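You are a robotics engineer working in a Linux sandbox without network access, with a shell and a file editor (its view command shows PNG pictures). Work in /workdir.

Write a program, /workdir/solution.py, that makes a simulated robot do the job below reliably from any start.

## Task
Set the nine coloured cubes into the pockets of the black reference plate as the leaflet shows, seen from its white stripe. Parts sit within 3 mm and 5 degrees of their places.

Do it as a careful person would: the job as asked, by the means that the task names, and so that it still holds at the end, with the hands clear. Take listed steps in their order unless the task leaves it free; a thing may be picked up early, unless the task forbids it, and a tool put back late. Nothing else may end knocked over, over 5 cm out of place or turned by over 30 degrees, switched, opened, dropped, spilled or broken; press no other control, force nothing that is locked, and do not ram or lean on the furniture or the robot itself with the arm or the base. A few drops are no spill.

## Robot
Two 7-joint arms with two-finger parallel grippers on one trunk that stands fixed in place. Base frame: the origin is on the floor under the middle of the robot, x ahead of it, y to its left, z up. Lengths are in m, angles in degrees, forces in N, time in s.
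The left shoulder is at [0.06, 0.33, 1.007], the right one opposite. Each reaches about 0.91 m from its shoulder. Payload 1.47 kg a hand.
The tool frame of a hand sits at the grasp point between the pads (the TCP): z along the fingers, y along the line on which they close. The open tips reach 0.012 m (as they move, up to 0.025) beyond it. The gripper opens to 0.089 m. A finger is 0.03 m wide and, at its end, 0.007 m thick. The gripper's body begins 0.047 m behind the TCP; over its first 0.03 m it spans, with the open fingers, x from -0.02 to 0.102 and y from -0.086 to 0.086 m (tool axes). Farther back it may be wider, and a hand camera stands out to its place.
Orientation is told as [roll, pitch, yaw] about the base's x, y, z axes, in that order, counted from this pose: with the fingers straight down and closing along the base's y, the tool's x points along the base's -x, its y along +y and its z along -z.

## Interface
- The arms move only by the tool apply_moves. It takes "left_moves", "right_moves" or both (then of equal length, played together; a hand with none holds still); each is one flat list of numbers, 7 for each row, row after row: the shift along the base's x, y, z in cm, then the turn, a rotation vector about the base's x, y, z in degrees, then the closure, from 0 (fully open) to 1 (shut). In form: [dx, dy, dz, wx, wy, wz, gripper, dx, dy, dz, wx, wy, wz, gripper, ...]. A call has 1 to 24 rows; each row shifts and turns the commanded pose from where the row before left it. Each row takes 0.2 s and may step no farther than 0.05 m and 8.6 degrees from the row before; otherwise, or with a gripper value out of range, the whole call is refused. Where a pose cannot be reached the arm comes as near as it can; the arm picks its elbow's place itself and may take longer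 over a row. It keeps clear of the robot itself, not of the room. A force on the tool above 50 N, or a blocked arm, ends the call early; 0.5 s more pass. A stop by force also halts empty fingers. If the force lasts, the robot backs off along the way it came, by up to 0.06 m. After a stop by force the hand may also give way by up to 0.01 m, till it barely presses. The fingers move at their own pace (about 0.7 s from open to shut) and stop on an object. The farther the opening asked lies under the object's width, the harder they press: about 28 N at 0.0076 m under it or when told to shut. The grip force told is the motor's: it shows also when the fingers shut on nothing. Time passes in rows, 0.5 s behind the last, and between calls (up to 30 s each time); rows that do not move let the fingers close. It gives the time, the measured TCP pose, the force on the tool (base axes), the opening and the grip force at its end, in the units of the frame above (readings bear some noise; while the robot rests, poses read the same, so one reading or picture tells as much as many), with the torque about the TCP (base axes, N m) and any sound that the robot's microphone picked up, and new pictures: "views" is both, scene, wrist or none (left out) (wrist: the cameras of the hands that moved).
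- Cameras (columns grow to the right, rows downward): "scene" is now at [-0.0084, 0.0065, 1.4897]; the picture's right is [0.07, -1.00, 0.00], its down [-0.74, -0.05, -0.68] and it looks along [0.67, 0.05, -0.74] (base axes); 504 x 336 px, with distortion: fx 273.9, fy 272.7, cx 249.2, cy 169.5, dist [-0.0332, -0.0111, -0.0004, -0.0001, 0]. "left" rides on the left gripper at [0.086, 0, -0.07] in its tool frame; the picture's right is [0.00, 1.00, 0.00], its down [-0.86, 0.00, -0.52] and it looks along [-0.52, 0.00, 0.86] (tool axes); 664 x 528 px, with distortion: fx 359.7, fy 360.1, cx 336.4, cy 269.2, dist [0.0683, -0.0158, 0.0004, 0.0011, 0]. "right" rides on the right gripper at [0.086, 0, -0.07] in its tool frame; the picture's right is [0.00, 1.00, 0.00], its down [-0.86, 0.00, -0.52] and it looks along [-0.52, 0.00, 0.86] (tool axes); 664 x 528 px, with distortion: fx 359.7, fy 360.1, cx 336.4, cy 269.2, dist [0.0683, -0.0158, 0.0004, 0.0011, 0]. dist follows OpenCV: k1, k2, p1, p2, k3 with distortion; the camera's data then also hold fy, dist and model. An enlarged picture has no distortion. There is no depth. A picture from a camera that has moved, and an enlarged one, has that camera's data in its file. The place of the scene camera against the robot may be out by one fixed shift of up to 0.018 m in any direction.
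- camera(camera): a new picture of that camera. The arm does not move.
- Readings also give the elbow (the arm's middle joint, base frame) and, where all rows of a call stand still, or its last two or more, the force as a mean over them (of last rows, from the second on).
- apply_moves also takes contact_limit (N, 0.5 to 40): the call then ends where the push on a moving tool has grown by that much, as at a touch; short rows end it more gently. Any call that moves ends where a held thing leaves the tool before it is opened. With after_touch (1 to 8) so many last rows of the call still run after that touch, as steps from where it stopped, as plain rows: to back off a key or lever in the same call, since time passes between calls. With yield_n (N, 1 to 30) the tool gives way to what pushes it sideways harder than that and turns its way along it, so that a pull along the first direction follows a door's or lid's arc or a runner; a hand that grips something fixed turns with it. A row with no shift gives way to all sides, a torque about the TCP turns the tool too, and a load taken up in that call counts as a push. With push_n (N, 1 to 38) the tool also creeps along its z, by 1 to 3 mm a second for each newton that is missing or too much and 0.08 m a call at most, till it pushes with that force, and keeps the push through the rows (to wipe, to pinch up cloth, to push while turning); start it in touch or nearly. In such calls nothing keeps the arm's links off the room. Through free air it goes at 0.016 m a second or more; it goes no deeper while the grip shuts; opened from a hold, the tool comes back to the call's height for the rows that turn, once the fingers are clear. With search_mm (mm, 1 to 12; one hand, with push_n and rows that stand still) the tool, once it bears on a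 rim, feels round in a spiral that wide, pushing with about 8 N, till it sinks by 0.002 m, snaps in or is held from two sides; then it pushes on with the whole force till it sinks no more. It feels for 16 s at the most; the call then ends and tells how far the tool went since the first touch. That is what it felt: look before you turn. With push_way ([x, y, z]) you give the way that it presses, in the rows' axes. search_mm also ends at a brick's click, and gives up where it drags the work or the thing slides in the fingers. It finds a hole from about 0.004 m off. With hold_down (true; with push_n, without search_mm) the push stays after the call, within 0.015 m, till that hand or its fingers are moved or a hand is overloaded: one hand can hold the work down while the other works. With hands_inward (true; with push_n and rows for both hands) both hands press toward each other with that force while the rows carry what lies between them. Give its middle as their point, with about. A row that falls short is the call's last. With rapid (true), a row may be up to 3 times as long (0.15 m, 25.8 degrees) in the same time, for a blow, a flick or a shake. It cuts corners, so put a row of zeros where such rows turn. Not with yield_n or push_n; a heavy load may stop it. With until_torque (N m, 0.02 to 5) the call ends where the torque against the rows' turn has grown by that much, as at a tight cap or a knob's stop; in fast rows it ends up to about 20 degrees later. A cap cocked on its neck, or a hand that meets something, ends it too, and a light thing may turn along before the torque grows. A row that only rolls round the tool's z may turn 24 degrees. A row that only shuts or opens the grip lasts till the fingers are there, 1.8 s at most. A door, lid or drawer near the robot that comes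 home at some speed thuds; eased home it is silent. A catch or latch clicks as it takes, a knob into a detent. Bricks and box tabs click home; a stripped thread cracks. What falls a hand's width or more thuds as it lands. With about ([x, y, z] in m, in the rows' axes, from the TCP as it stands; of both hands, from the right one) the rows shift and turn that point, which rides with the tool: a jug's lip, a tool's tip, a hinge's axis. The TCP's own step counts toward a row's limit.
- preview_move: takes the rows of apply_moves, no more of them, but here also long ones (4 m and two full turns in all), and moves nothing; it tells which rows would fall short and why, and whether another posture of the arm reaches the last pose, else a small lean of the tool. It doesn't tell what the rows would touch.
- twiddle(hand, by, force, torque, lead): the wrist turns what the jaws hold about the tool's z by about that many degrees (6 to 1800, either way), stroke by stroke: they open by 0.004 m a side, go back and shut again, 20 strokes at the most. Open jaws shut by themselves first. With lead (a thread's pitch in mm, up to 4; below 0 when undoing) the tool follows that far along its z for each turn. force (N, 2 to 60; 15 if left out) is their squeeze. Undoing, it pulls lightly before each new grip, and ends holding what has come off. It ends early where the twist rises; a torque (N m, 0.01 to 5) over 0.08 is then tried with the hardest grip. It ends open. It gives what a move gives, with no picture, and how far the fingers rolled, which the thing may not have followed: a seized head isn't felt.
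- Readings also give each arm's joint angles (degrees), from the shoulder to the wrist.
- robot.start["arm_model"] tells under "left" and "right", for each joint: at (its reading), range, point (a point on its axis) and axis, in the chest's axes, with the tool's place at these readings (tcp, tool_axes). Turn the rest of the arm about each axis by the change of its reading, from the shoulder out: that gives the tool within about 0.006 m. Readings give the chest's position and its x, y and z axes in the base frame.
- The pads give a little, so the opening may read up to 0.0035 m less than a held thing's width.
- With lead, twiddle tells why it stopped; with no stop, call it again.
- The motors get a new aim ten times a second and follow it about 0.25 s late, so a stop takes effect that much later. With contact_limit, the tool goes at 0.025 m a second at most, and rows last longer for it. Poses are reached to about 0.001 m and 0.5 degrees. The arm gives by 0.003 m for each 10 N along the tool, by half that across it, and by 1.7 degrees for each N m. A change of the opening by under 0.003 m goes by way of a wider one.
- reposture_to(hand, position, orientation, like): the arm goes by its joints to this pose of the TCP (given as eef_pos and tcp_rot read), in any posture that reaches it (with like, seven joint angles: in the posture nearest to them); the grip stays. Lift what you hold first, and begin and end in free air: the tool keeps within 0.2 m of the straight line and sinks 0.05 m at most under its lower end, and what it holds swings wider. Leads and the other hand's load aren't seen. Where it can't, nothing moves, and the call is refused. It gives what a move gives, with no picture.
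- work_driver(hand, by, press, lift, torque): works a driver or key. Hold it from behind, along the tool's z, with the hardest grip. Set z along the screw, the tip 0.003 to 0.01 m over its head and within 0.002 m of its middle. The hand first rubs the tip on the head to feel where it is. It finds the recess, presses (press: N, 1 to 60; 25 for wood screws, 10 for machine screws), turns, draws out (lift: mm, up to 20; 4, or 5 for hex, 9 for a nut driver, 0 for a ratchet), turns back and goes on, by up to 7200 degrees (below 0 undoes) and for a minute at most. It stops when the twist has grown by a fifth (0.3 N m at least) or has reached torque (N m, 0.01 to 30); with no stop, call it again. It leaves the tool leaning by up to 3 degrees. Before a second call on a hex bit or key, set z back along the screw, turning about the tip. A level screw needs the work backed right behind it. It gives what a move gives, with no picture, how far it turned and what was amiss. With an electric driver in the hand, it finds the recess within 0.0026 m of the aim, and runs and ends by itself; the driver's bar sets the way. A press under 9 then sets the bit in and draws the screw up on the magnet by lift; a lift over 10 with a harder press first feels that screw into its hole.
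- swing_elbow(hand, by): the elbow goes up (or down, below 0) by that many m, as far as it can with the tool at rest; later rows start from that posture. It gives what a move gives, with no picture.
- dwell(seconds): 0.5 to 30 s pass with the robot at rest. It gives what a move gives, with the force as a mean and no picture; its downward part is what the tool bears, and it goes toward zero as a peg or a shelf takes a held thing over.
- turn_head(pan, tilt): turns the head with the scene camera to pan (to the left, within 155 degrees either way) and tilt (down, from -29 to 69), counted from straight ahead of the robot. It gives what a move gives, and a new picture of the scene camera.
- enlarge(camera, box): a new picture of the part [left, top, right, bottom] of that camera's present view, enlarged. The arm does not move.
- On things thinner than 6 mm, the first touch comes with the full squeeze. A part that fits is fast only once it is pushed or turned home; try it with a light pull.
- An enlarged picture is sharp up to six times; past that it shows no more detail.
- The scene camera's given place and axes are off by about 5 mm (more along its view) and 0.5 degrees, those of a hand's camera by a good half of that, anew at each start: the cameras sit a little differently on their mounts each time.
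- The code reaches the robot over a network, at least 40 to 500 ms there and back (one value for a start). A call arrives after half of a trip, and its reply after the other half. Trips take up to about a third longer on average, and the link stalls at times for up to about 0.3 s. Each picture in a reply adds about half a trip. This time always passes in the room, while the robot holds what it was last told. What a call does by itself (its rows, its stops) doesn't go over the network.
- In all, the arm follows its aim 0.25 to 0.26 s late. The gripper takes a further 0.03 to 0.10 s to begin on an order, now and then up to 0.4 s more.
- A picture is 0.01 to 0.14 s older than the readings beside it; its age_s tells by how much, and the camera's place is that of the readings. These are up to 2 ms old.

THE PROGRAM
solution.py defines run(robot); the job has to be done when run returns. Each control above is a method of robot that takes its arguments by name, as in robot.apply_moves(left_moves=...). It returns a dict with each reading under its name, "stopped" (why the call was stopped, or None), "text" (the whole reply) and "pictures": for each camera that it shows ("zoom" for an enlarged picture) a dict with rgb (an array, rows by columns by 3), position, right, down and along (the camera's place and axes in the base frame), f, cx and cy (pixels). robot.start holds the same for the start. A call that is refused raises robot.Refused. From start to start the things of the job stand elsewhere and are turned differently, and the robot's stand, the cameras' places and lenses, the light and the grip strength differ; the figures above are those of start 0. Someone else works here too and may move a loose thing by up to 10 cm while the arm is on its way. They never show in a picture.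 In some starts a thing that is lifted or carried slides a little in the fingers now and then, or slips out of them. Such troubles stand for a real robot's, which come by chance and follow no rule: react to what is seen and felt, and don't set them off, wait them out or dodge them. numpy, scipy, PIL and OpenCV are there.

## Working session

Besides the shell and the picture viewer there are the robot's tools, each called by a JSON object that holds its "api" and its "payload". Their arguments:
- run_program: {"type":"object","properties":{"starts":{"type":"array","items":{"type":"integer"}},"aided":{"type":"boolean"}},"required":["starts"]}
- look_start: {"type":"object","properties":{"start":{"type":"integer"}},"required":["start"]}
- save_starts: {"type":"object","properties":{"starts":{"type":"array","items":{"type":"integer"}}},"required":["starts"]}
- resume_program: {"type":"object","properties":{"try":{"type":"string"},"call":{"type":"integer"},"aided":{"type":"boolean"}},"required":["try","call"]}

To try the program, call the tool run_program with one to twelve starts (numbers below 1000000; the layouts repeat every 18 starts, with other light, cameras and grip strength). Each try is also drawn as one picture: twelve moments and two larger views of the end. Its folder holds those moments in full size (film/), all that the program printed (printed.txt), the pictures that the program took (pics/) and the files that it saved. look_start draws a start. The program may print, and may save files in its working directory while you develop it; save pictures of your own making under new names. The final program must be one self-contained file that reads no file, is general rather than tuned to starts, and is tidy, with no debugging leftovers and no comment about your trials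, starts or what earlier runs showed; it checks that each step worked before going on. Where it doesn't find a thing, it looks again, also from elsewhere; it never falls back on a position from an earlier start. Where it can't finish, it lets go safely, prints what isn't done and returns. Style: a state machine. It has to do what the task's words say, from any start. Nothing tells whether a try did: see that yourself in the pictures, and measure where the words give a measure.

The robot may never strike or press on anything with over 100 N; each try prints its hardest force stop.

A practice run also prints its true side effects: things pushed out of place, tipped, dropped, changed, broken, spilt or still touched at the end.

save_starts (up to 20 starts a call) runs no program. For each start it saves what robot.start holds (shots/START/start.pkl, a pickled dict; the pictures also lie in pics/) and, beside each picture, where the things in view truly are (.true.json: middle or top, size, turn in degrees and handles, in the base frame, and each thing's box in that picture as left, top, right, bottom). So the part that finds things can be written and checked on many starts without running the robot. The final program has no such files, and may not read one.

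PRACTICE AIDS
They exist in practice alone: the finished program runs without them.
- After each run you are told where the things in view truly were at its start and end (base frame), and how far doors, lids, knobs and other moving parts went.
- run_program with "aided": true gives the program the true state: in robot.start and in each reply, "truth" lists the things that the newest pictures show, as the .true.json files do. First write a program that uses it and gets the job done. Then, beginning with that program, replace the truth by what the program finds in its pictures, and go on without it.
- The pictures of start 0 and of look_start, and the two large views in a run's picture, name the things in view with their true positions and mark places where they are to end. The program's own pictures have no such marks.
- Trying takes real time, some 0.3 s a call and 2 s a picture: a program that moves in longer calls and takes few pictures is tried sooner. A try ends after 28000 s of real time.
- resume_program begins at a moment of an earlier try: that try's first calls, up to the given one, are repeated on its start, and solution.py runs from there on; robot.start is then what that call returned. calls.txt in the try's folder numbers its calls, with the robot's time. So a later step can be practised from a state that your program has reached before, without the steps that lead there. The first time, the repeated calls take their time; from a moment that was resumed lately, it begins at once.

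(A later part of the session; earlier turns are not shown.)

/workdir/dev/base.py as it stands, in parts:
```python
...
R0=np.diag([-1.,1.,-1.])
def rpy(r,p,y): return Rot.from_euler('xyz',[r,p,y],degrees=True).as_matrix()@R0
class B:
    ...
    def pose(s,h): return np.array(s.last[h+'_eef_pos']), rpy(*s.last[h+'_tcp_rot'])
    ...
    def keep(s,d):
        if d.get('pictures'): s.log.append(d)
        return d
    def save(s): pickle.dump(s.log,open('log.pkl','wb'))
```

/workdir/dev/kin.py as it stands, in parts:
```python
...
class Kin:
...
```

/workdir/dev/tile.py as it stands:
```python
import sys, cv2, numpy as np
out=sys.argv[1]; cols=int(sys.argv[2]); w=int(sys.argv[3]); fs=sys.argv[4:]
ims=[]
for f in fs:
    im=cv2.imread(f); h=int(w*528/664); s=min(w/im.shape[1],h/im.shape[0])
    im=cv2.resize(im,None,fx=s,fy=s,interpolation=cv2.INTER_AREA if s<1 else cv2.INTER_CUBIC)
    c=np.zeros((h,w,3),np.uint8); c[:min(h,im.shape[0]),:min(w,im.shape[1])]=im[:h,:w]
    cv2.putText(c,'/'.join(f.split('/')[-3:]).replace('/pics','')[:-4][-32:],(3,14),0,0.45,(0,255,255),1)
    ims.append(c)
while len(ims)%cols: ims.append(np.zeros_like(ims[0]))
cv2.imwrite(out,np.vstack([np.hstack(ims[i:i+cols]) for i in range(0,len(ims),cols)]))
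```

```bash
cd /workdir; head -48 runs/004_start0/printed.txt | cut -c1-230; ls runs/004_start0/pics | grep png | tr '\n' ' '; P=runs/004_start0/pics; python3 dev/tile.py dev/t.png 2 600 $P/*zoom.png
```

```text
repo left [0.32, 0.52, 1.12] [0, 0, 0] [  49.  -58.  -43.  115.  -38.  109. -172.] 0.0002 -> [49.1, -57.7, -43.2, 115.2, -37.9, 109.2, -171.9] [0.3205, 0.5193, 1.12] [0.1, -0.1, 0.0] None 2.4 [-0.0608, 0.5272, 1.1976]
repo left [0.32, 0.52, 1.12] [0, 0, 45] [ -38.  -29.    2.  119.    1.   90. -172.] 0.0002 -> [-36.7, -29.1, 0.5, 119.0, 0.0, 90.1, -171.3] [0.3199, 0.5197, 1.1204] [0.2, -0.1, 45.0] None 3.3 [-0.0163, 0.2713, 1.2875]
repo right [0.32, -0.52, 1.12] [0, 0, -45] [ -39.  -29.    2.  119.    1.   90. -172.] 0.0002 -> [-36.2, -28.9, 0.0, 118.9, 0.1, 90.2, -171.2] [0.3199, -0.5204, 1.1194] [0.1, 0.2, -45.1] None 2.8 [-0.018, -0.2753, 1.2914]
go left [0.584 0.27  0.999] err [-0.1  0.5  2. ] [0.1 0.4 0.1] None t 11.6 [-13.3, 11.0, 21.8, 98.6, -4.3, 71.6, -170.4] [0.0, 0.5, -0.2] 0.0891
go left [0.584 0.27  0.939] err [ 0.4 -0.8  0.7] [-0.17 -0.48 -0.1 ] None t 12.9 [-25.0, 14.3, 34.5, 106.6, -9.1, 61.2, -175.1] [0.0, 0.1, 0.0] 0.0891
go left [0.584 0.27  0.939] err [-1.4  0.3 -2.1] [-0.14 -0.14  0.3 ] None t 15.2 [-19.2, 13.5, 27.9, 107.0, -7.0, 61.0, -123.3] [-0.2, 0.5, -0.2] 0.0891
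go left [0.564 0.27  0.949] err [-0.2  0.4 -0.5] [-0.2  0.1 -0.2] None t 17.3 [-15.9, 8.9, 23.8, 110.1, -3.9, 61.9, -80.6] [-0.8, -0.5, 1.0] 0.0891
go left [0.544 0.27  0.989] err [ 0.2 -1.2 -0.5] [-0.07 -0.21  0.1 ] None t 19.4 [-13.7, 2.7, 21.3, 110.5, -1.0, 66.7, -37.0] [0.6, 0.1, -0.3] 0.0891
go left [0.584 0.27  0.949] err [-0.2  0.2  1.6] [ 0.38  0.1  -0.4 ] None t 23.1 [-14.1, 4.6, 24.4, 118.4, -16.2, 47.1, -130.5] [0.4, -1.3, 0.4] 0.0891
go left [0.564 0.27  0.949] err [-0.5 -0.2 -0.7] [-0.06 -0.5   0.3 ] None t 24.5 [-10.0, 16.8, 24.8, 99.4, -18.1, 76.4, -129.1] [0.4, 0.0, 1.1] 0.0891
go left [0.564 0.27  0.949] err [0.3 0.1 0.8] [-0.06  0.31 -0.32] None t 26.2 [-24.6, 9.9, 25.7, 110.2, 15.5, 62.8, -155.5] [0.4, -0.3, -0.1] 0.0891
go left [0.584 0.27  0.929] err [1.  0.5 0.1] [-0.06 -0.13  0.1 ] None t 27.8 [-16.8, 14.1, 25.4, 107.2, -6.9, 60.0, -148.5] [-0.2, 0.6, 0.0] 0.0357
go left [0.584 0.27  0.929] err [-0.2 -0.4  0. ] [ 0.07 -0.19  0.1 ] None t 28.8 [-16.7, 13.9, 25.4, 107.5, -6.9, 59.8, -148.4] [-0.3, 0.3, 0.3] 0.0357
go left [0.584 0.27  0.929] err [-0.4  0.8 -1.2] [-0.01  0.32  0.1 ] None t 29.7 [-16.8, 14.4, 25.3, 107.0, -7.0, 60.4, -148.5] [0.0, -0.1, 0.7] 0.0357
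go left [0.584 0.27  0.929] err [-0.2 -0.4  0.1] [ 0.07 -0.19 -0.4 ] None t 30.6 [-16.8, 13.9, 25.5, 107.5, -7.0, 59.8, -148.9] [-0.4, -0.8, 0.2] 0.0357
(0.03, 0, 0) [ 0.2 -0.2  0. ] [0.0, -0.2, 19.6] 31.6
(0.03, 0, 0) [0. 0. 0.] [0.0, -0.2, 19.6] 32.5
(0, 0.03, 0) [0.1 1.2 0.1] [0.0, -0.2, 19.6] 33.5
(0, 0.03, 0) [ 0.  -0.1  0. ] [0.0, -0.2, 19.6] 34.4
(0, 0, 0.03) [0.3 0.1 0.2] [0.0, -0.1, 19.6] 35.4
(0, 0, 0) [0.1 0.  0.4] [0.0, -0.2, 19.6] 36.3
(0, 0, 0) [-0.1  0.   0. ] [0.0, -0.2, 19.6] 37.3
(0.1, 0, 0) [0.8 0.1 0. ] [0.0, -0.2, 19.6] 38.2
(-0.1, 0, 0) [-0.9 -0.1 -0.1] [0.0, -0.2, 19.6] 39.1
(0, 0, -1) [  0.6   0.  -10.2] [0.0, -0.2, 19.6] 40.1
(0, 0, -1) [ -1.1  -0.3 -11. ] [0.0, -0.1, 19.6] 41.0
go left [0.47 0.27 0.93] err [0.7 0.4 1.4] [ 0.03 -0.09  0.2 ] None t 42.5 [-18.1, -9.0, 25.5, 131.9, 4.6, 56.2, -155.2] [-0.2, 0.4, 0.5] 0.0883
go left [0.47  0.27  0.885] err [-0.3 -0.3 -0.4] [0.06 0.13 0.1 ] None t 43.7 [-17.7, -4.4, 25.9, 135.9, 2.5, 48.2, -153.4] [0.5, -0.4, -0.5] 0.0883
go left [0.47  0.27  0.855] err [ 0.3 -0.2  7.5] [0.  0.  0.2] stopped in row 13 (left hand): the force on the tool changed by as much as was asked; the commanded pose now lies on the row's line, as far along as the tool got t 47.
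go left [0.47 0.27 0.93] err [-0.7  0.2  1.1] [ 0.07 -0.19 -0.4 ] None t 48.2 [-16.9, -9.2, 24.4, 132.2, 4.5, 56.1, -155.7] [0.1, 0.5, 0.1] 0.044
go left [0.47  0.27  0.885] err [-0.1  0.3 -1.3] [0.06 0.13 0.1 ] None t 49.5 [-16.6, -4.2, 24.8, 135.9, 2.3, 48.1, -153.4] [0.9, -0.1, 0.2] 0.044
go left [0.47  0.27  0.855] err [ 0.3  0.1 18.6] [0.06 0.13 0.1 ] stopped in row 7 (left hand): the force on the tool changed by as much as was asked; the commanded pose now lies on the row's line, as far along as the tool got t 5
go left [0.47 0.27 0.93] err [-0.3 -1.3  0.9] [0.09 0.03 0.1 ] None t 52.8 [-15.9, -8.8, 23.6, 131.9, 4.2, 56.3, -154.7] [-0.1, -0.6, -0.4] 0.0299
go left [0.47  0.27  0.885] err [0.9 1.6 0.7] [-0.41 -0.04 -0.4 ] None t 54.0 [-15.8, -4.4, 23.5, 135.8, 2.9, 48.1, -154.7] [0.9, 0.5, -0.2] 0.0299
go left [0.47  0.27  0.855] err [-0.2  0.5 20. ] [ 0.   0.  -0.2] stopped in row 6 (left hand): the force on the tool changed by as much as was asked; the commanded pose now lies on the row's line, as far along as the tool got t 5
go left [0.47 0.27 0.93] err [ 0.  -1.8  0.1] [-0.06 -0.13 -0.1 ] None t 57.2 [-14.9, -8.7, 22.7, 132.1, 4.1, 55.8, -154.8] [-0.6, 0.5, 0.6] 0.0
go left [0.47  0.27  0.885] err [-0.2  0.4  0.3] [-0.03  0.09  0.2 ] None t 58.4 [-14.7, -4.4, 22.8, 135.9, 2.4, 48.2, -153.3] [-0.2, -0.1, 0.0] 0.0
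go left [0.47  0.27  0.855] err [-0.1  2.2 19.4] [-0.03  0.09  0.3 ] stopped in row 8 (left hand): the force on the tool changed by as much as was asked; the commanded pose now lies on the row's line, as far along as the tool got 
go left [0.47 0.27 0.98] err [-1.   1.4 -0.6] [ 0.01 -0.32 -0.1 ] None t 62.2 [-13.7, -12.2, 20.4, 127.1, 4.7, 64.2, -155.9] [0.6, -0.2, -0.1] 0.0438
go left [ 0.5  -0.15  0.98] err [-1.9 -0.6  1.7] [0.  0.1 0. ] None t 65.2 [28.9, 42.8, 34.3, 58.9, -22.6, 84.2, -122.1] [0.4, 0.5, 1.1] 0.0438
[0.2475, 0.1934, 1.1909]
go left [ 0.6  -0.05  0.98] err [ 2.2 -1.1 -1.6] [-0.1  0.1  0. ] None t 66.9 [19.2, 46.2, 32.1, 52.9, -22.5, 85.9, -135.6] [-0.4, 0.2, 1.2] 0.0438
[0.2825, 0.2253, 1.1769]
go left [0.62 0.1  0.98] err [1.1 0.9 0.2] [ 0.16 -0.23 -0.1 ] None t 68.8 [-3.2, 30.8, 35.4, 78.5, -18.1, 76.1, -157.5] [0.5, 0.3, 1.1] 0.0438
[0.2454, 0.3099, 1.2371]
go left [0.45 0.1  0.98] err [-1.7  1.  -1.1] [-0.25  0.2   0.2 ] None t 70.7 [-13.0, -5.2, 42.1, 119.3, 4.3, 64.8, -172.7] [0.3, -0.2, 0.5] 0.0438
[0.0795, 0.2966, 1.3031]
go left [0.45 0.1  0.98] err [ 1.7 -1.4  1.7] [ 0.01  0.22 -0.  ] None t 73.4 [-14.6, -4.3, 44.0, 117.9, 3.4, 65.5, -92.1] [0.2, -0.3, -0.2] 0.0438
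000_left.png 000_right.png 000_scene.png 005_scene.png 006_left.png 007_left.png 008_left.png 010_left.png 011_left.png 012_left.png 014_left.png 015_left.png 059_scene.png 060_scene.png 061_zoom.png 062_scene.png 063_zoom.png 064_scene.png 065_zoom.png 066_scene.png 067_zoom.png 069_right.png 071_right.png 072_right.png 073_right.png 075_right.png 
```

View /workdir/dev/t.png

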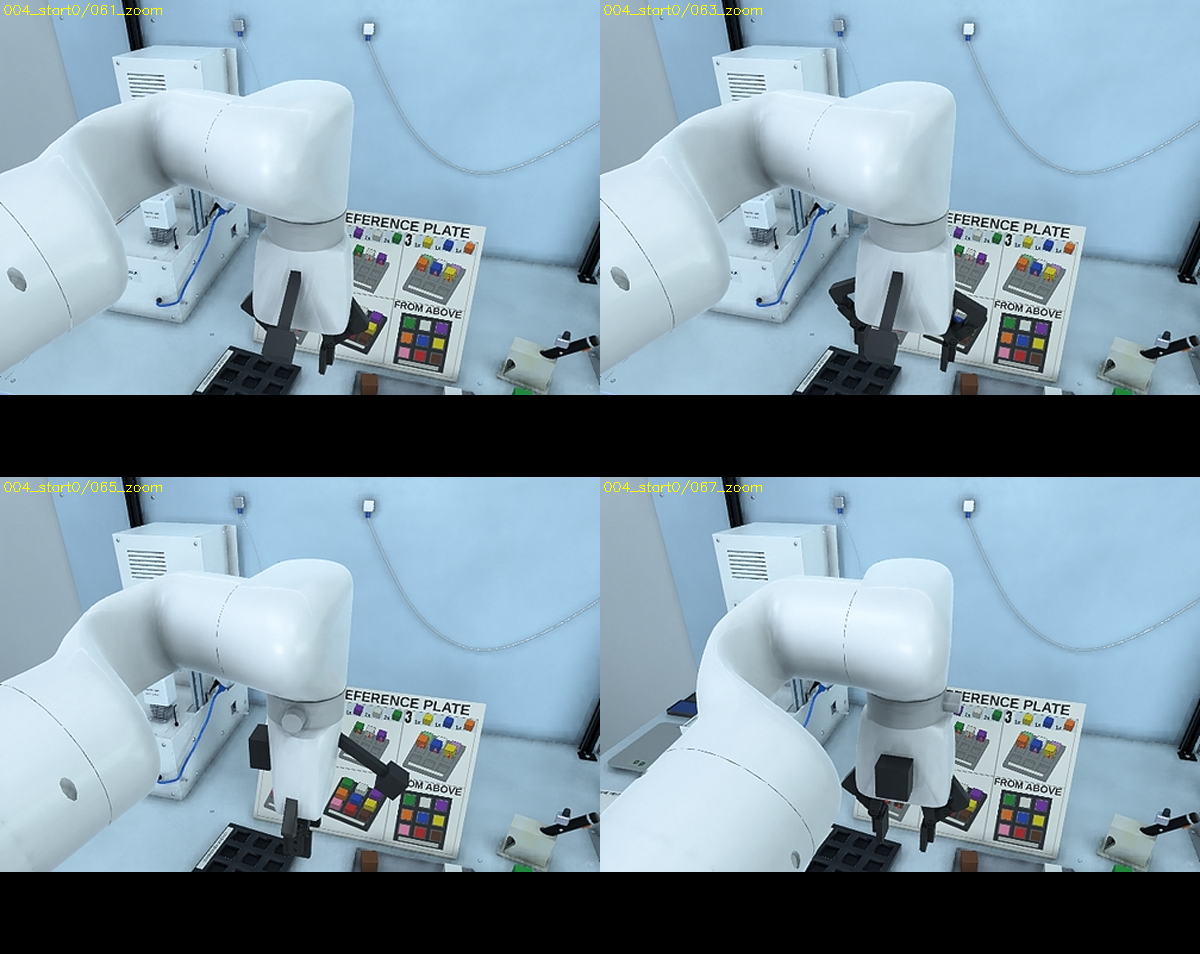

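```bash
cd /workdir; cat > dev/vis0.py <<'E'
import numpy as np, cv2, pickle
from scipy.spatial.transform import Rotation as Rot
from scipy.optimize import least_squares
from scipy.ndimage import map_coordinates
class View:
    def __init__(s,p,fix=np.zeros(6)):
        s.p=p; s.rgb=np.asarray(p['rgb']); s.img=s.rgb.astype('f4')
        s.P0=np.array(p['position']); U,_,V=np.linalg.svd(np.array([p['right'],p['down'],p['along']]).T); s.R0=U@V
        s.f=np.array([p['f'],p.get('fy',p['f'])]); s.c=np.array([p['cx'],p['cy']]); s.dist=np.array(p.get('dist',np.zeros(5)))
        s.set(fix)
    def set(s,fix):
        s.P=s.P0+s.R0@fix[:3]; s.R=s.R0@Rot.from_rotvec(fix[3:6]).as_matrix(); s.fs=1+(fix[6] if len(fix)>6 else 0)
    def proj(s,X):
        c=(X-s.P)@s.R; x=c[...,0]/c[...,2]; y=c[...,1]/c[...,2]
        k1,k2,p1,p2,k3=s.dist; r=x*x+y*y; k=1+r*(k1+r*(k2+r*k3))
        return np.stack([x*k+2*p1*x*y+p2*(r+2*x*x),y*k+p1*(r+2*y*y)+2*p2*x*y],-1)*s.f*s.fs+s.c
def rz(a): return np.array([[np.cos(a),-np.sin(a),0],[np.sin(a),np.cos(a),0],[0,0,1]])
E
cat > dev/ba.py <<'E'
import sys; sys.path.insert(0,'dev')
from vis0 import *
np.set_printoptions(precision=2,suppress=True,linewidth=200)
views=[]
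for r in ['003','004']:
    for d in pickle.load(open(f'runs/{r}_start0/log.pkl','rb')):
        if 'left' in d['pictures'] and abs(d['left_eef_pos'][1]-.27)<.01: views.append(View(d['pictures']['left']))
def model(dim):
    a,b,sa,s0,s1=dim
    E=[]
    for (x0,x1,y0,y1,pol) in [(-a,a,-b,b,1),(-sa,sa,s0,s1,-1)]:
        C=np.array([[x0,y0,0],[x1,y0,0],[x1,y1,0],[x0,y1,0]])
        for i in range(4):
            p,q=C[i],C[(i+1)%4]; L=np.linalg.norm(q-p); n=30 if L>0.05 else 5
            t=(np.arange(n)+1)/(n+1); d=(q-p)/L
            for k in t: E.append([*(p+(q-p)*k),d[1],-d[0],0,pol])
    return np.array(E)
x=np.r_[np.zeros(7),0.584,0.27,0.869,np.radians(172),0.074,0.080,0.0605,-0.078,-0.0645,0]
x[2]=-0.008
for rng in [16,10,5,3,3]:
    obs=[]
    M=model(x[11:16]); Q=rz(x[10]); X=M[:,:3]@Q.T+x[7:10]; N=M[:,3:6]@Q.T
    for v in views:
        v.set(x[:7]); u=v.proj(X); T=v.proj(X+np.cross(N,[0,0,1])*1e-3)-u; n=np.c_[T[:,1],-T[:,0]]; n/=np.linalg.norm(n,axis=1)[:,None]
        n*=np.sign(((v.proj(X+N*1e-3)-u)*n).sum(1))[:,None]
        t=np.arange(-rng-2,rng+2.01,.25); S=u[:,None]+n[:,None]*t[:,None]
        pr=map_coordinates(cv2.GaussianBlur(v.img.mean(2),(0,0),0.7),[S[...,1],S[...,0]],order=3,cval=np.nan,mode='constant',prefilter=True)
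        g=(pr[:,4:]-pr[:,:-4])*M[:,6:7]; g=np.nan_to_num(g); k=g[:,1:-1].argmax(1)+1; i=np.arange(len(k))
        off=t[2:-2][k]+.25*.5*(g[i,k-1]-g[i,k+1])/(g[i,k-1]-2*g[i,k]+g[i,k+1]-1e-9)
        ok=(g[i,k]>20)&(((v.P-X)*N).sum(1)*(M[:,6]>0)<=0)&np.isfinite(pr).all(1)
        obs.append((ok,u+n*off[:,None],n))
    def res(x,split=False):
        M=model(x[11:16]); X=M[:,:3]@rz(x[10]).T+x[7:10]; out=[]
        for v,(ok,m,n) in zip(views,obs):
            v.set(x[:7]); out.append((((v.proj(X)-m)*n).sum(1)+x[16]*M[:,6])[ok])
        return out if split else np.r_[np.concatenate(out),x[6]*FW]
    FW=float(sys.argv[1])
    x=least_squares(res,x,loss='cauchy',f_scale=max(.4,rng/8),x_scale='jac').x
    print(rng,'fix',x[:3]*1000,np.degrees(x[3:6]),x[6]*100,'plate',x[7:10]*1000,np.degrees(x[10]).round(2),'dim',x[11:16]*1000,x[16].round(2))
for r in res(x,True): print(len(r),np.median(abs(r)).round(2),np.mean(abs(r)<1).round(2))
E
python3 dev/ba.py 1e5; python3 dev/ba.py 1 | sed -n 5p
```

```text
16 fix [-0.24 -0.09 -8.37] [ 0.13 -0.46 -0.17] 1.798302129718262e-05 plate [583.83 270.14 868.41] 171.89 dim [ 75.03  80.78  60.38 -78.45 -65.7 ] -0.61
10 fix [-0.21  0.19 -8.45] [ 0.18 -0.47 -0.17] 1.4122004213260606e-05 plate [583.9  270.26 868.5 ] 171.9 dim [ 75.07  80.89  60.37 -78.31 -65.59] -0.62
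5 fix [-0.3   0.39 -8.39] [ 0.22 -0.44 -0.18] 5.006704952816367e-06 plate [583.97 270.37 868.53] 171.93 dim [ 75.16  81.02  60.26 -78.08 -65.66] -0.83
3 fix [-0.24  0.33 -8.41] [ 0.22 -0.45 -0.19] 2.68459301717315e-06 plate [583.97 270.4  868.44] 171.93 dim [ 75.24  81.09  60.27 -78.09 -65.71] -0.86
3 fix [-0.26  0.34 -8.41] [ 0.23 -0.45 -0.18] 2.8621587419385985e-06 plate [583.97 270.39 868.44] 171.93 dim [ 75.23  81.08  60.28 -78.09 -65.71] -0.85
168 0.46 0.86
139 0.78 0.65
138 1.78 0.3
127 0.66 0.77
160 0.29 0.96
144 0.83 0.63
172 0.15 0.98
146 1.11 0.4
165 0.24 0.9
154 0.44 0.98
147 0.21 1.0
134 0.21 0.91
3 fix [-0.1   0.07 -8.85] [ 0.16 -0.5  -0.12] 0.46176993024720747 plate [583.92 270.33 868.33] 171.84 dim [ 75.05  80.91  60.17 -78.12 -65.59] -0.74
```

```bash
cd /workdir; cat >> dev/ba.py <<'E'
# free pose per view, shared dims with fixed half-width
nv=len(views)
y=np.r_[np.zeros(6*nv),x[11:17],0]
for rng in [3,2,2]:
    obs=[]
    M=model(y[-7:-2]); Q=rz(x[10]); X=M[:,:3]@Q.T+x[7:10]; N=M[:,3:6]@Q.T
    for j,v in enumerate(views):
        v.set(np.r_[x[:6]+y[6*j:6*j+6],y[-1]]); u=v.proj(X); T=v.proj(X+np.cross(N,[0,0,1])*1e-3)-u; n=np.c_[T[:,1],-T[:,0]]; n/=np.linalg.norm(n,axis=1)[:,None]
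        n*=np.sign(((v.proj(X+N*1e-3)-u)*n).sum(1))[:,None]
        t=np.arange(-rng-2,rng+2.01,.25); S=u[:,None]+n[:,None]*t[:,None]
        pr=map_coordinates(cv2.GaussianBlur(v.img.mean(2),(0,0),0.7),[S[...,1],S[...,0]],order=3,cval=np.nan,mode='constant',prefilter=True)
        g=(pr[:,4:]-pr[:,:-4])*M[:,6:7]; g=np.nan_to_num(g); k=g[:,1:-1].argmax(1)+1; i=np.arange(len(k))
        off=t[2:-2][k]+.25*.5*(g[i,k-1]-g[i,k+1])/(g[i,k-1]-2*g[i,k]+g[i,k+1]-1e-9)
        ok=(g[i,k]>20)&(((v.P-X)*N).sum(1)*(M[:,6]>0)<=0)&np.isfinite(pr).all(1)
        obs.append((ok,u+n*off[:,None],n))
    def res(y,split=False):
        M=model(y[-7:-2]); X=M[:,:3]@rz(x[10]).T+x[7:10]; out=[]
        for j,(v,(ok,m,n)) in enumerate(zip(views,obs)):
            v.set(np.r_[x[:6]+y[6*j:6*j+6],y[-1]]); out.append((((v.proj(X)-m)*n).sum(1)+y[-2]*M[:,6])[ok])
        return out if split else np.r_[np.concatenate(out),y[:-7]*np.tile([200,200,200,30,30,30],nv),y[-1]*FW]
    y=least_squares(res,y,loss='cauchy',f_scale=.3,x_scale='jac').x
print('dim',y[-7:-2]*1000,y[-2:],y[-1]*100)
for j,r in enumerate(res(y,True)):
    v=views[j]; d=y[6*j:6*j+6]
    # apparent displacement of the plate centre
    c=x[7:10]; v.set(x[:6]); cc=(c-v.P)@v.R; v.set(x[:6]+d); c2=v.P+v.R@cc
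    print(len(r),np.median(abs(r)).round(2),np.mean(abs(r)<1).round(2),v.R0@d[:3]*1000,np.degrees(v.R0@d[3:]),'plate shift',(c-c2)*1000,v.p['age_s'])
E
python3 dev/ba.py 1e5 | tail -13;  python3 dev/ba.py 1 | tail -13 | head -1
```

```text
dim [ 74.36  80.57  60.59 -78.8  -65.19] [ 0.02 -0.  ] -6.553749925918075e-07
168 0.15 0.99 [ 2.42 -0.48  0.63] [ 0.16  0.45 -0.13] plate shift [-0.62 -0.11 -0.4 ] 0.097
135 0.08 0.94 [ 0.17 -1.34  0.06] [ 0.33 -0.11  0.04] plate shift [-0.42  0.48 -0.23] 0.09
138 0.09 0.98 [-0.66 -0.68 -0.47] [ 0.48 -0.19  0.07] plate shift [ 0.28 -0.33  0.27] 0.115
128 0.05 1.0 [ 1.28 -1.09 -0.59] [0.24 0.26 0.1 ] plate shift [-0.53  0.44  0.47] 0.108
160 0.1 1.0 [-0.8  -0.75  0.49] [ 0.17  0.   -0.09] plate shift [ 0.81  0.25 -0.48] 0.096
140 0.05 0.96 [-1.01 -1.03 -0.71] [ 0.25 -0.17  0.09] plate shift [0.54 0.25 0.49] 0.1
173 0.06 0.97 [ 0.69 -0.71 -0.78] [0.31 0.1  0.05] plate shift [-0.38 -0.13  0.54] 0.083
145 0.07 1.0 [ 1.02 -0.49  0.14] [ 0.18  0.01 -0.17] plate shift [-1.26  0.05 -0.42] 0.089
163 0.06 1.0 [ 0.41  0.58 -0.12] [-0.09  0.22  0.04] plate shift [ 0.38 -0.24  0.13] 0.105
154 0.07 0.98 [-0.22 -0.   -0.52] [ 0.16 -0.14  0.  ] plate shift [-0.11 -0.38  0.13] 0.113
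147 0.07 0.98 [-0.78 -0.02 -0.84] [ 0.16 -0.15 -0.12] plate shift [ 0.23 -0.23  0.42] 0.085
134 0.05 0.96 [-0.45 -1.04 -0.1 ] [ 0.39  0.05 -0.14] plate shift [0.54 0.1  0.03] 0.1
dim [ 74.68  80.93  60.84 -79.16 -65.48] [ 0.02 -0.  ] -0.18694197428356216
```

```bash
cd /workdir; cat >> dev/ba.py <<'E'
acc=[]
for j in (0,1,4,5,6,7):
    v=views[j]; v.set(x[:6]+y[6*j:6*j+6]); u=(np.arange(900)-449.5)*0.0002; X,Y=np.meshgrid(u,-u)
    uv=v.proj(np.stack([X,Y,0*X],-1)@rz(x[10]).T+x[7:10]).astype('f4'); acc.append(cv2.remap(v.img,uv[...,0],uv[...,1],cv2.INTER_CUBIC))
g=(np.clip(np.median(acc,0)/255,0,1)**.5*400).clip(0,255).astype('u1').copy()
for i in (-1,0,1):
    for j in (-1,0,1):
        for hs,col in((.0165,(0,0,255)),):
            for a in(-1,1):
                for b_ in(-1,1):
                    cv2.circle(g,(int(round((449.5+(i*.047+a*hs)/.0002)*8)),int(round((449.5-(.006+j*.047+b_*hs)/.0002)*8))),12,col,-1,cv2.LINE_AA,3)
cv2.imwrite('dev/t.png',g)
E
python3 dev/ba.py 1e5 >/dev/null
cat dev/base.py dev/kin.py > solution.py; cat >> solution.py <<'E'
class C(B):
    def __init__(s,r):
        B.__init__(s,r); s.cmd={h:B.pose(s,h) for h in ('left','right')}
    def rows(s,h,p,R,g,step=0.04,ang=8.):
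        p0,Rc=s.cmd[h]; d=np.array(p)-p0; w=Rot.from_matrix(R@Rc.T).as_rotvec(degrees=True)
        n=int(max(1,np.ceil(np.linalg.norm(d)/step),np.ceil(np.linalg.norm(w)/ang)))
        s.cmd[h]=(np.array(p),R)
        return [[*(d/n*100),*(w/n),g]]*n+[[0,0,0,0,0,0,g]]
    def go(s,h,p,R,*a,**k):
        r=B.go(s,h,p,R,*a,**k)
        if r['stopped']: s.cmd[h]=s.pose(h)
        return r
def run(robot):
    b=C(robot); h='left'
    b.go('right',[0.32,-0.5,1.15],rpy(0,0,-20))
    b.last=robot.reposture_to(hand=h,position=[0.4,0.25,1.08],orientation=[0,0,10],like=[-10,-20,20,120,0,80,-160]); b.cmd[h]=b.pose(h)
    P=np.array([0.584,0.2703,0.8685]); a=np.radians(171.9); Q=np.array([[np.cos(a),-np.sin(a),0],[np.sin(a),np.cos(a),0],[0,0,1]])
    jobs=[((0.471,0.086,0.880),17,(1,0),(0,0),0),((0.633,0.047,0.884),12,(1,-1),(0.0015,0),-10),((0.594,-0.031,0.884),-18,(0,-1),(0.003,0),0),((0.586,-0.103,0.884),-5,(-1,-1),(0,0.003),0),((0.638,-0.103,0.884),2,(0,1),(0,0.0015),-10)]
    for c,yaw,pk,off,lean in jobs:
        print('=====',c,off)
        c=np.array(c); R=rpy(0,lean,yaw); grab=c+[0,0,-0.015]-R[:,2]*0.025+[0,0,0.015*abs(np.sin(np.radians(lean)))]; rel=grab-c
        b.go(h,grab+[0,0,0.06],R,g=0.46,views='wrist')
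        b.go(h,grab+[0,0,0.02],R,views='wrist')
        b.go(h,grab,R,step=0.01,contact_limit=6)
        b.go(h,grab,R,g=1,views='wrist'); print(b.last['left_gripper_force'])
        b.go(h,grab+[0,0,0.06],R,views='wrist')
        R=rpy(0,lean,-8.1); top=P+Q@[pk[0]*.047,pk[1]*.047+.006,0]+[0,0,0.030]+[*off,0]; t=top+rpy(0,0,-8.1)@rpy(0,0,yaw).T@rel
        b.go(h,t+[0,0,0.04],R,views='wrist')
        b.go(h,t+[0,0,0.004],R,views='wrist',step=0.02)
        b.keep(robot.enlarge(camera=h,box=[236,230,436,430]))
        r=b.go(h,t+[0,0,-0.016],R,step=0.002,contact_limit=8,views='wrist'); print(r['left_contact_force'],r['left_wrist_torque'],r['left_eef_pos'],'depth',t[2]-r['left_eef_pos'][2])
        if t[2]-r['left_eef_pos'][2]<0.004:
            b.last=r=robot.apply_moves(left_moves=[0,0,0,0,0,0,1]*2,push_n=8,search_mm=4,push_way=[0,0,-1],views='wrist'); b.keep(r); b.cmd[h]=b.pose(h)
            print('SEARCH',r['stopped'],r['t'],r['left_contact_force'],r['left_eef_pos'],'depth',t[2]-r['left_eef_pos'][2],[l for l in r['text'].split('\n') if not l.startswith(('left_','right_','chest','head'))])
        p,Rm=b.cmd[h]
        b.go(h,p,Rm,g=0.58)
        b.go(h,p+[0,0,0.05],Rm,step=0.02,views='wrist')
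    b.go(h,P+[0,0,0.12],rpy(0,0,0),g=0,views='both')
    b.save()
E
```

```text
(no output)
```

View /workdir/dev/t.png

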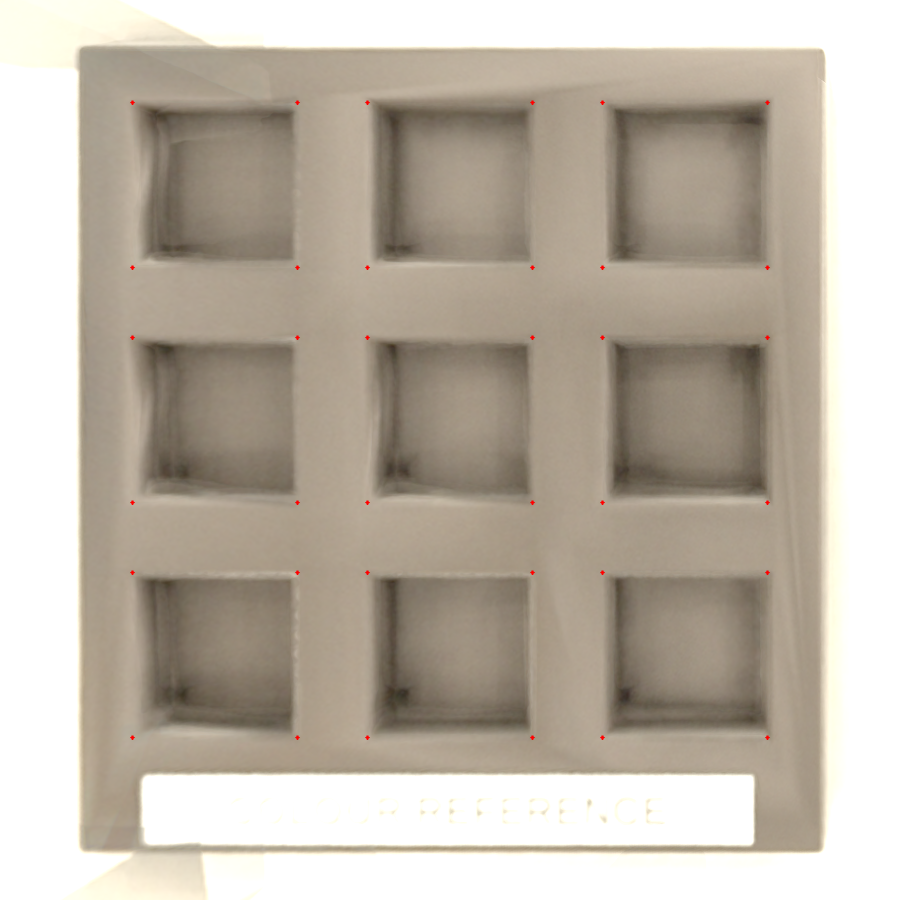

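{"api": "run_program", "payload": {"starts": [0]}}

```text
start 0: the program ran to its end; ended at 121 s after 61 calls; force stops 0; side effects: none; picture: runs/005_start0/film.png
truly, at the start (base frame, m): reference plate middle [0.584, 0.27, 0.859], turned 172.0 degrees; reference cube middle [0.671, -0.227, 0.865], turned 177.0 degrees; reference cube middle [0.638, -0.103, 0.869], turned -88.0 degrees; reference cube middle [0.473, -0.102, 0.865], turned 157.0 degrees; reference cube middle [0.551, -0.196, 0.865], turned 34.0 degrees; reference cube middle [0.611, -0.205, 0.865], turned -100.0 degrees; reference cube middle [0.471, 0.086, 0.865], turned -73.0 degrees; reference cube middle [0.586, -0.103, 0.869], turned -95.0 degrees; reference cube middle [0.594, -0.031, 0.869], turned -18.0 degrees; reference cube middle [0.633, 0.047, 0.869], turned -168.0 degrees; shallow tray middle [0.585, -0.035, 0.857], turned -90.0 degrees
truly, at the end (base frame, m): reference plate middle [0.584, 0.27, 0.859], turned 172.0 degrees; reference cube middle [0.671, -0.227, 0.865], turned 177.0 degrees; reference cube middle [0.577, 0.218, 0.873], turned -98.0 degrees; reference cube middle [0.473, -0.102, 0.865], turned 157.0 degrees; reference cube middle [0.551, -0.196, 0.865], turned 34.0 degrees; reference cube middle [0.611, -0.205, 0.865], turned -100.0 degrees; reference cube middle [0.537, 0.27, 0.873], turned -98.0 degrees; reference cube middle [0.637, 0.305, 0.873], turned -98.0 degrees; reference cube middle [0.59, 0.31, 0.873], turned -8.0 degrees; reference cube middle [0.544, 0.318, 0.873], turned 172.0 degrees; data cable middle [0.778, 0.465, 0.969]; leaflet middle [0.799, 0.092, 0.983], turned -92.0 degrees; shallow tray middle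 [0.585, -0.035, 0.857], turned -90.0 degrees
truly, parts that move: clamp switch turns from -25 (shut) to 25 (open) degrees: -25 at the start, -25 to -25 on the way, -25 at the end; screwdriver bit turns from 0 (shut) to 360 (open) degrees: 0 at the start, 0 to 0 on the way, 0 at the end
: [20.0, -360.0]", 'the left tool went since the first touch: [0.0011, -0.0028, -0.0108]', 'stopped in row 2 (left hand): it sank and bears again, or is held from two sides; the commanded pose is now the measured one']
go left [0.6378 0.3047 0.8988] err [ 0.   0.  -0.1] [0. 0. 0.] None t 96.6 [-49.9, 50.1, 73.4, 93.1, -49.2, 75.1, -156.5] [-0.3, -0.7, -0.5] 0.0366
go left [0.6378 0.3047 0.9488] err [ 1.  -1.   0.6] [0. 0. 0.] None t 98.1 [-49.4, 46.9, 75.8, 88.4, -45.5, 80.5, -158.5] [-0.5, -0.4, -0.3] 0.0366
===== (0.638, -0.103, 0.884) (0, 0.0015)
go left [ 0.6337 -0.1032  0.9562] err [-0.2 -0.9 -0.2] [0.19 0.21 0.03] None t 101.5 [21.1, 61.5, 55.9, 39.7, -55.0, 87.6, -125.0] [0.8, -0.5, 0.8] 0.0479
go left [ 0.6337 -0.1032  0.9162] err [ 0.7 -0.7 -0.4] [ 0.29  0.21 -0.05] None t 102.8 [17.3, 61.9, 55.5, 48.1, -55.2, 81.7, -122.0] [-0.6, 0.5, -0.2] 0.0479
go left [ 0.6337 -0.1032  0.8962] err [ 0.7 -0.5 -0.1] [ 0.19  0.21 -0.07] None t 104.7 [15.3, 63.6, 58.2, 50.9, -58.5, 80.2, -120.2] [-0.4, 0.2, 0.6] 0.0479
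go left [ 0.6337 -0.1032  0.8962] err [ 0.6 -0.4 -0.3] [ 0.19  0.21 -0.07] None t 106.2 [15.2, 63.6, 58.2, 50.9, -58.5, 80.2, -120.2] [0.8, -0.3, 0.5] 0.03
27.8
go left [ 0.6337 -0.1032  0.9562] err [-0.7  0.8 -0.6] [-0.  -0.  -0.1] None t 107.7 [19.1, 61.0, 57.9, 42.5, -56.1, 86.8, -123.9] [-0.3, -0.6, -0.1] 0.03
go left [0.5722 0.2199 0.9507] err [ 1.3 -0.3  0.1] [-0.13 -0.18  0.08] None t 110.7 [-63.8, 39.3, 90.5, 114.0, -48.1, 63.6, -143.3] [0.3, 0.2, -1.0] 0.03
go left [0.5722 0.2199 0.9147] err [ 0.3 -0.4 -0. ] [-0.1   0.01 -0.02] None t 112.2 [-61.8, 40.4, 86.1, 116.8, -51.1, 59.4, -141.5] [-0.2, 0.7, -0.1] 0.03
go left [0.5722 0.2199 0.8947] err [ 0.9 -0.9  5.4] [-0.1   0.01 -0.02] stopped in row 12 (left hand): the force on the tool changed by as much as was asked; the commanded pose now lies on the row's line, as far along as the tool got t 115.9 [-60.5, 40.9, 83.8, 117.6, -52.5, 57.7, -140.6] [-1.0, -1.2, 0.6] 0.03
[-1.0, -1.2, 0.6] [0.0, 0.07, 0.01] [0.5731, 0.219, 0.9001] depth 0.010624916490309277
go left [0.5731 0.219  0.9001] err [0. 0. 0.] [0. 0. 0.] None t 117.3 [-60.5, 40.9, 83.8, 117.6, -52.5, 57.7, -140.6] [0.7, -1.0, -0.9] 0.0369
go left [0.5731 0.219  0.9501] err [-0.3  1.2  0.2] [0. 0. 0.] None t 118.9 [-63.9, 38.8, 90.4, 114.1, -47.5, 63.4, -143.6] [0.1, -0.5, 0.0] 0.0369
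go left [0.584  0.2703 0.9885] err [-1.  -1.2 -0.2] [-0.3  0.  -0.1] None t 120.4 [-58.5, 38.8, 85.4, 98.6, -39.0, 80.3, -146.9] [0.3, -0.6, -0.2] 0.0884
```

```bash
cd /workdir; grep -E "=====|depth|SEARCH" runs/005_start0/printed.txt | cut -c1-330; cat runs/005_start0/calls.txt | sed -n 26,40p | tr '\n' ';'; ls runs/005_start0/pics | grep png | tr '\n' ' '; cd runs/005_start0/pics; L=($(ls *.png | grep -v ^000)); cd ../../..; P=runs/005_start0/pics; python3 dev/tile.py dev/t.png 3 520 $P/${L[0]} $P/${L[2]} $P/${L[4]} $P/${L[6]} $P/${L[8]} $P/${L[15]} $P/${L[-11]} $P/${L[-6]} $P/${L[-5]}
```

```text
===== (0.471, 0.086, 0.88) (0, 0)
[0.0, -0.2, 1.4] [-0.01, -0.05, 0.02] [0.5372, 0.2714, 0.8987] depth 0.009800000000000031
===== (0.633, 0.047, 0.884) (0.0015, 0)
[-0.1, -0.3, 0.6] [0.02, 0.02, 0.07] [0.5398, 0.318, 0.9101] depth 0.0006249164903092685
SEARCH stopped in row 2 (left hand): it sank and bears again, or is held from two sides; the commanded pose is now the measured one 43.9 [0.8, 0.2, -1.0] [0.5389, 0.3183, 0.9002] depth 0.010524916490309288 ['t: 43.9', "left joints allow a turn about the tool's z of: [30.0, -360.0]", 'the left tool went since the first touch: [-0
===== (0.594, -0.031, 0.884) (0.003, 0)
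[0.1, 0.0, -0.1] [0.03, -0.01, 0.01] [0.5939, 0.311, 0.9084] depth 0.00010000000000010001
SEARCH stopped in row 2 (left hand): it sank and bears again, or is held from two sides; the commanded pose is now the measured one 69.4 [0.0, 2.7, 1.1] [0.5897, 0.3098, 0.8973] depth 0.011200000000000099 ['t: 69.4', "left joints allow a turn about the tool's z of: [30.0, -360.0]", 'the left tool went since the first touch: [-0.
===== (0.586, -0.103, 0.884) (0, 0.003)
[0.7, -0.4, 1.1] [0.0, 0.03, -0.02] [0.6376, 0.3071, 0.9098] depth -0.0012999999999999678
SEARCH stopped in row 2 (left hand): it sank and bears again, or is held from two sides; the commanded pose is now the measured one 95.1 [-0.3, 0.4, 0.1] [0.6378, 0.3047, 0.8988] depth 0.009700000000000042 ['t: 95.1', "left joints allow a turn about the tool's z of: [20.0, -360.0]", 'the left tool went since the first touch: [0.
===== (0.638, -0.103, 0.884) (0, 0.0015)
[-1.0, -1.2, 0.6] [0.0, 0.07, 0.01] [0.5731, 0.219, 0.9001] depth 0.010624916490309277
26 49.9 s apply_moves;27 51.2 s apply_moves;28 53.1 s apply_moves;29 54.5 s apply_moves;30 55.9 s apply_moves;31 59.0 s apply_moves;32 60.4 s apply_moves;33 60.8 s enlarge;34 62.9 s apply_moves;35 69.4 s apply_moves;36 70.9 s apply_moves;37 72.4 s apply_moves;38 75.9 s apply_moves;39 77.2 s apply_moves;40 79.1 s apply_moves;000_left.png 000_right.png 000_scene.png 004_left.png 005_left.png 008_left.png 009_left.png 010_left.png 012_left.png 013_zoom.png 014_left.png 017_left.png 018_left.png 019_left.png 022_left.png 023_left.png 024_left.png 026_left.png 027_zoom.png 028_left.png 029_left.png 032_left.png 033_left.png 035_left.png 037_left.png 038_left.png 040_left.png 041_left.png 042_zoom.png 043_left.png 045_left.png 048_left.png 049_left.png 051_left.png 053_left.png 054_left.png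 056_left.png 057_left.png 058_zoom.png 060_left.png 061_left.png 064_left.png 065_left.png 067_left.png 069_left.png 070_left.png 072_left.png 073_left.png 074_zoom.png 075_left.png 078_left.png 079_left.png 079_scene.png 
```

View /workdir/dev/t.png

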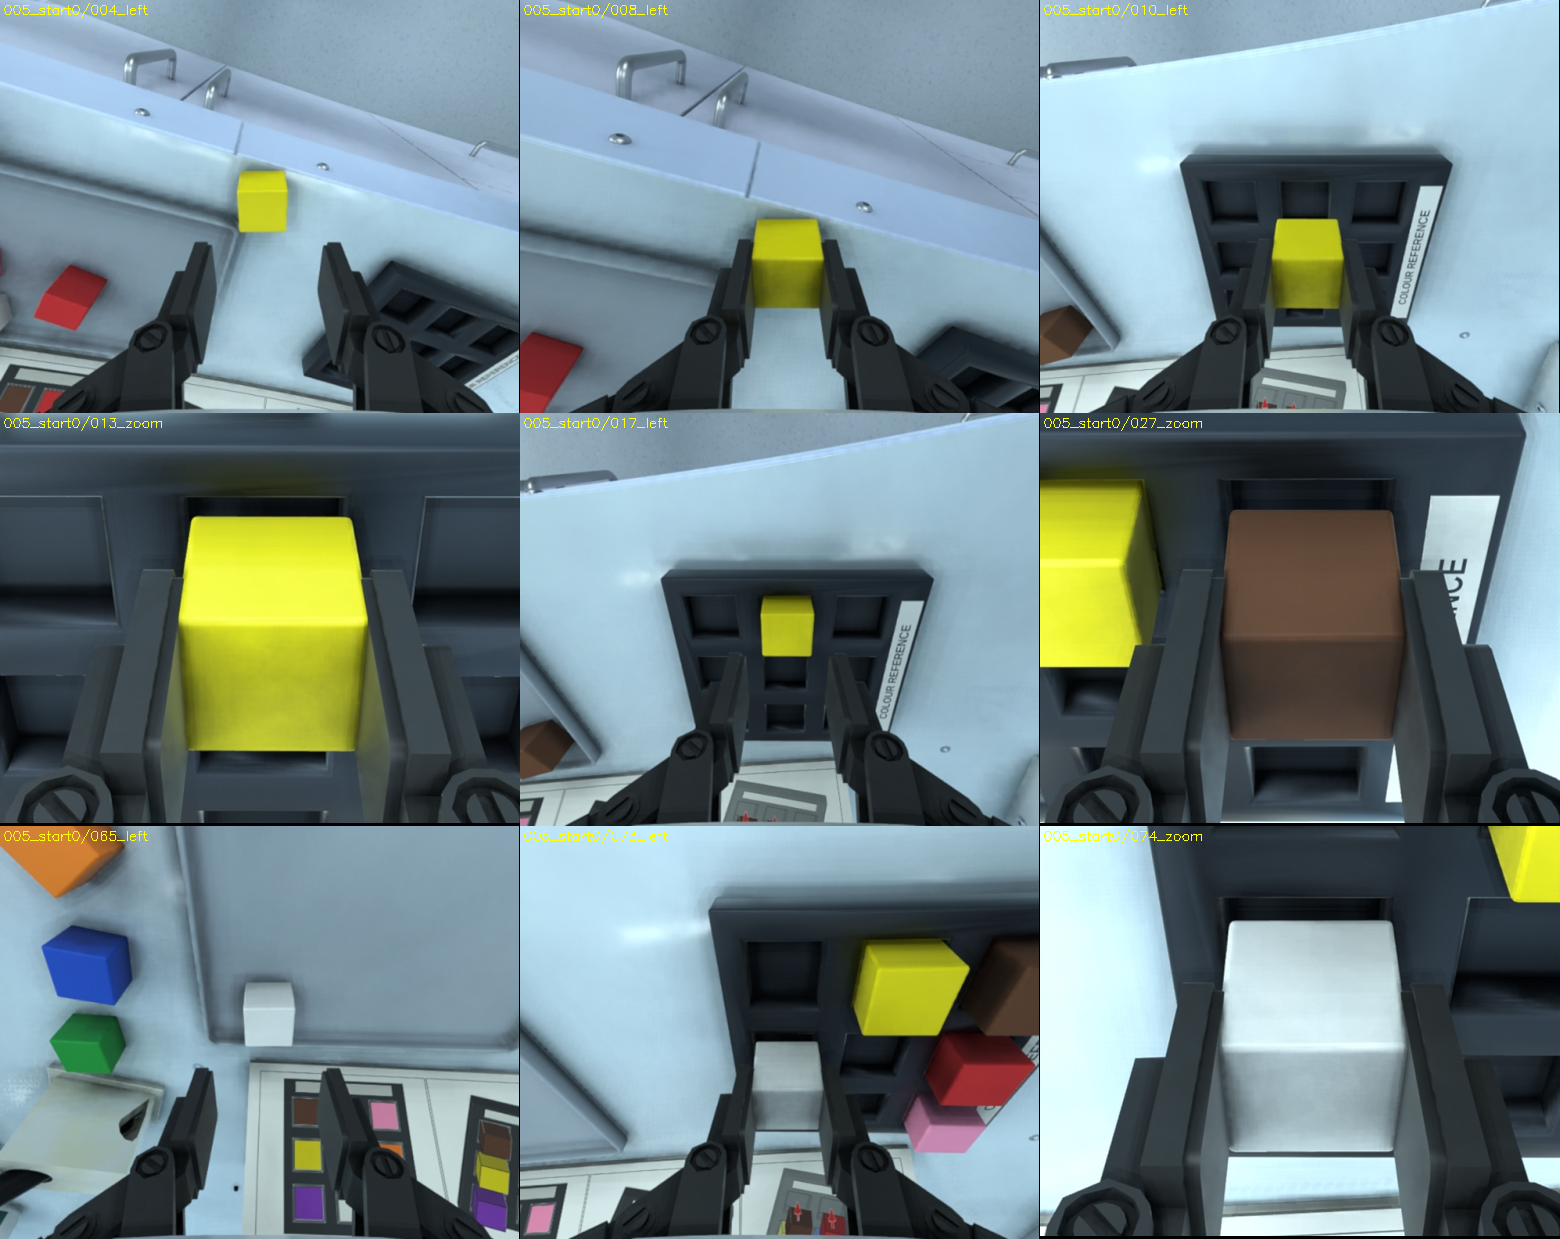

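```bash
cd /workdir; sed -n '/^class C/,/^def run/p' solution.py | head -n -1 > dev/basec.py; cat dev/base.py dev/kin.py dev/basec.py > solution.py; cat >> solution.py <<'E'
def run(robot):
    b=C(robot); rng=np.random.default_rng(1); K={h:Kin(robot.start,h) for h in ('left','right')}
    import io, contextlib
    def park(h):
        s=1 if h=='left' else -1
        b.go(h,[0.30,0.55*s,1.10],rpy(0,0,30*s))
        b.last=robot.reposture_to(hand=h,position=[0.30,0.55*s,1.10],orientation=[0,0,50*s],like=[-40,-29,0,119,0,90,-170]); b.cmd[h]=b.pose(h)
    with contextlib.redirect_stdout(io.StringIO()):
        park('left'); park('right')
        d=b.keep(robot.turn_head(pan=0,tilt=42)); T=d['truth']
        b.keep(robot.enlarge(camera='scene',box=[80,50,430,280]))
        b.keep(robot.enlarge(camera='scene',box=[110,110,290,250]))
        b.keep(robot.enlarge(camera='scene',box=[230,110,410,250]))
        pl=[t for t in T if t['name']=='reference plate'][0]; cubes=[t for t in T if t['name']=='reference cube']
        P=np.array(pl['centre'])
        b.go('left',[P[0]-0.05,P[1],1.02],rpy(0,-5,10),g=0,views='wrist')
        b.go('left',[P[0]-0.03,P[1],0.95],rpy(0,-10,35),g=0,views='wrist')
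        for h in ('left','right'):
            s=1 if h=='left' else -1; sh=np.array([.06,.33*s])
            cs=sorted(cubes,key=lambda t:-s*t['centre'][1])[:4 if h=='left' else 5]
            for t in (cs[::2] if h=='left' else cs[::2]):
                c=np.array(t['centre']); v=c[:2]-sh; r=np.linalg.norm(v); az=np.degrees(np.arctan2(v[1],v[0]))
                c[:2]=sh+v*min(r,0.68)/r
                b.go(h,c+[-0.01,0,0.09],rpy(0,-10,az+s*rng.uniform(0,35)),g=0.5,views='wrist')
            b.go(h,[P[0]-0.12,0.1*s-0.05,1.08],rpy(0,0,0),g=1,views='wrist')
            b.go(h,[0.30,0.55*s,1.10],rpy(0,0,50*s))
    b.save()
E
```

```text
(no output)
```

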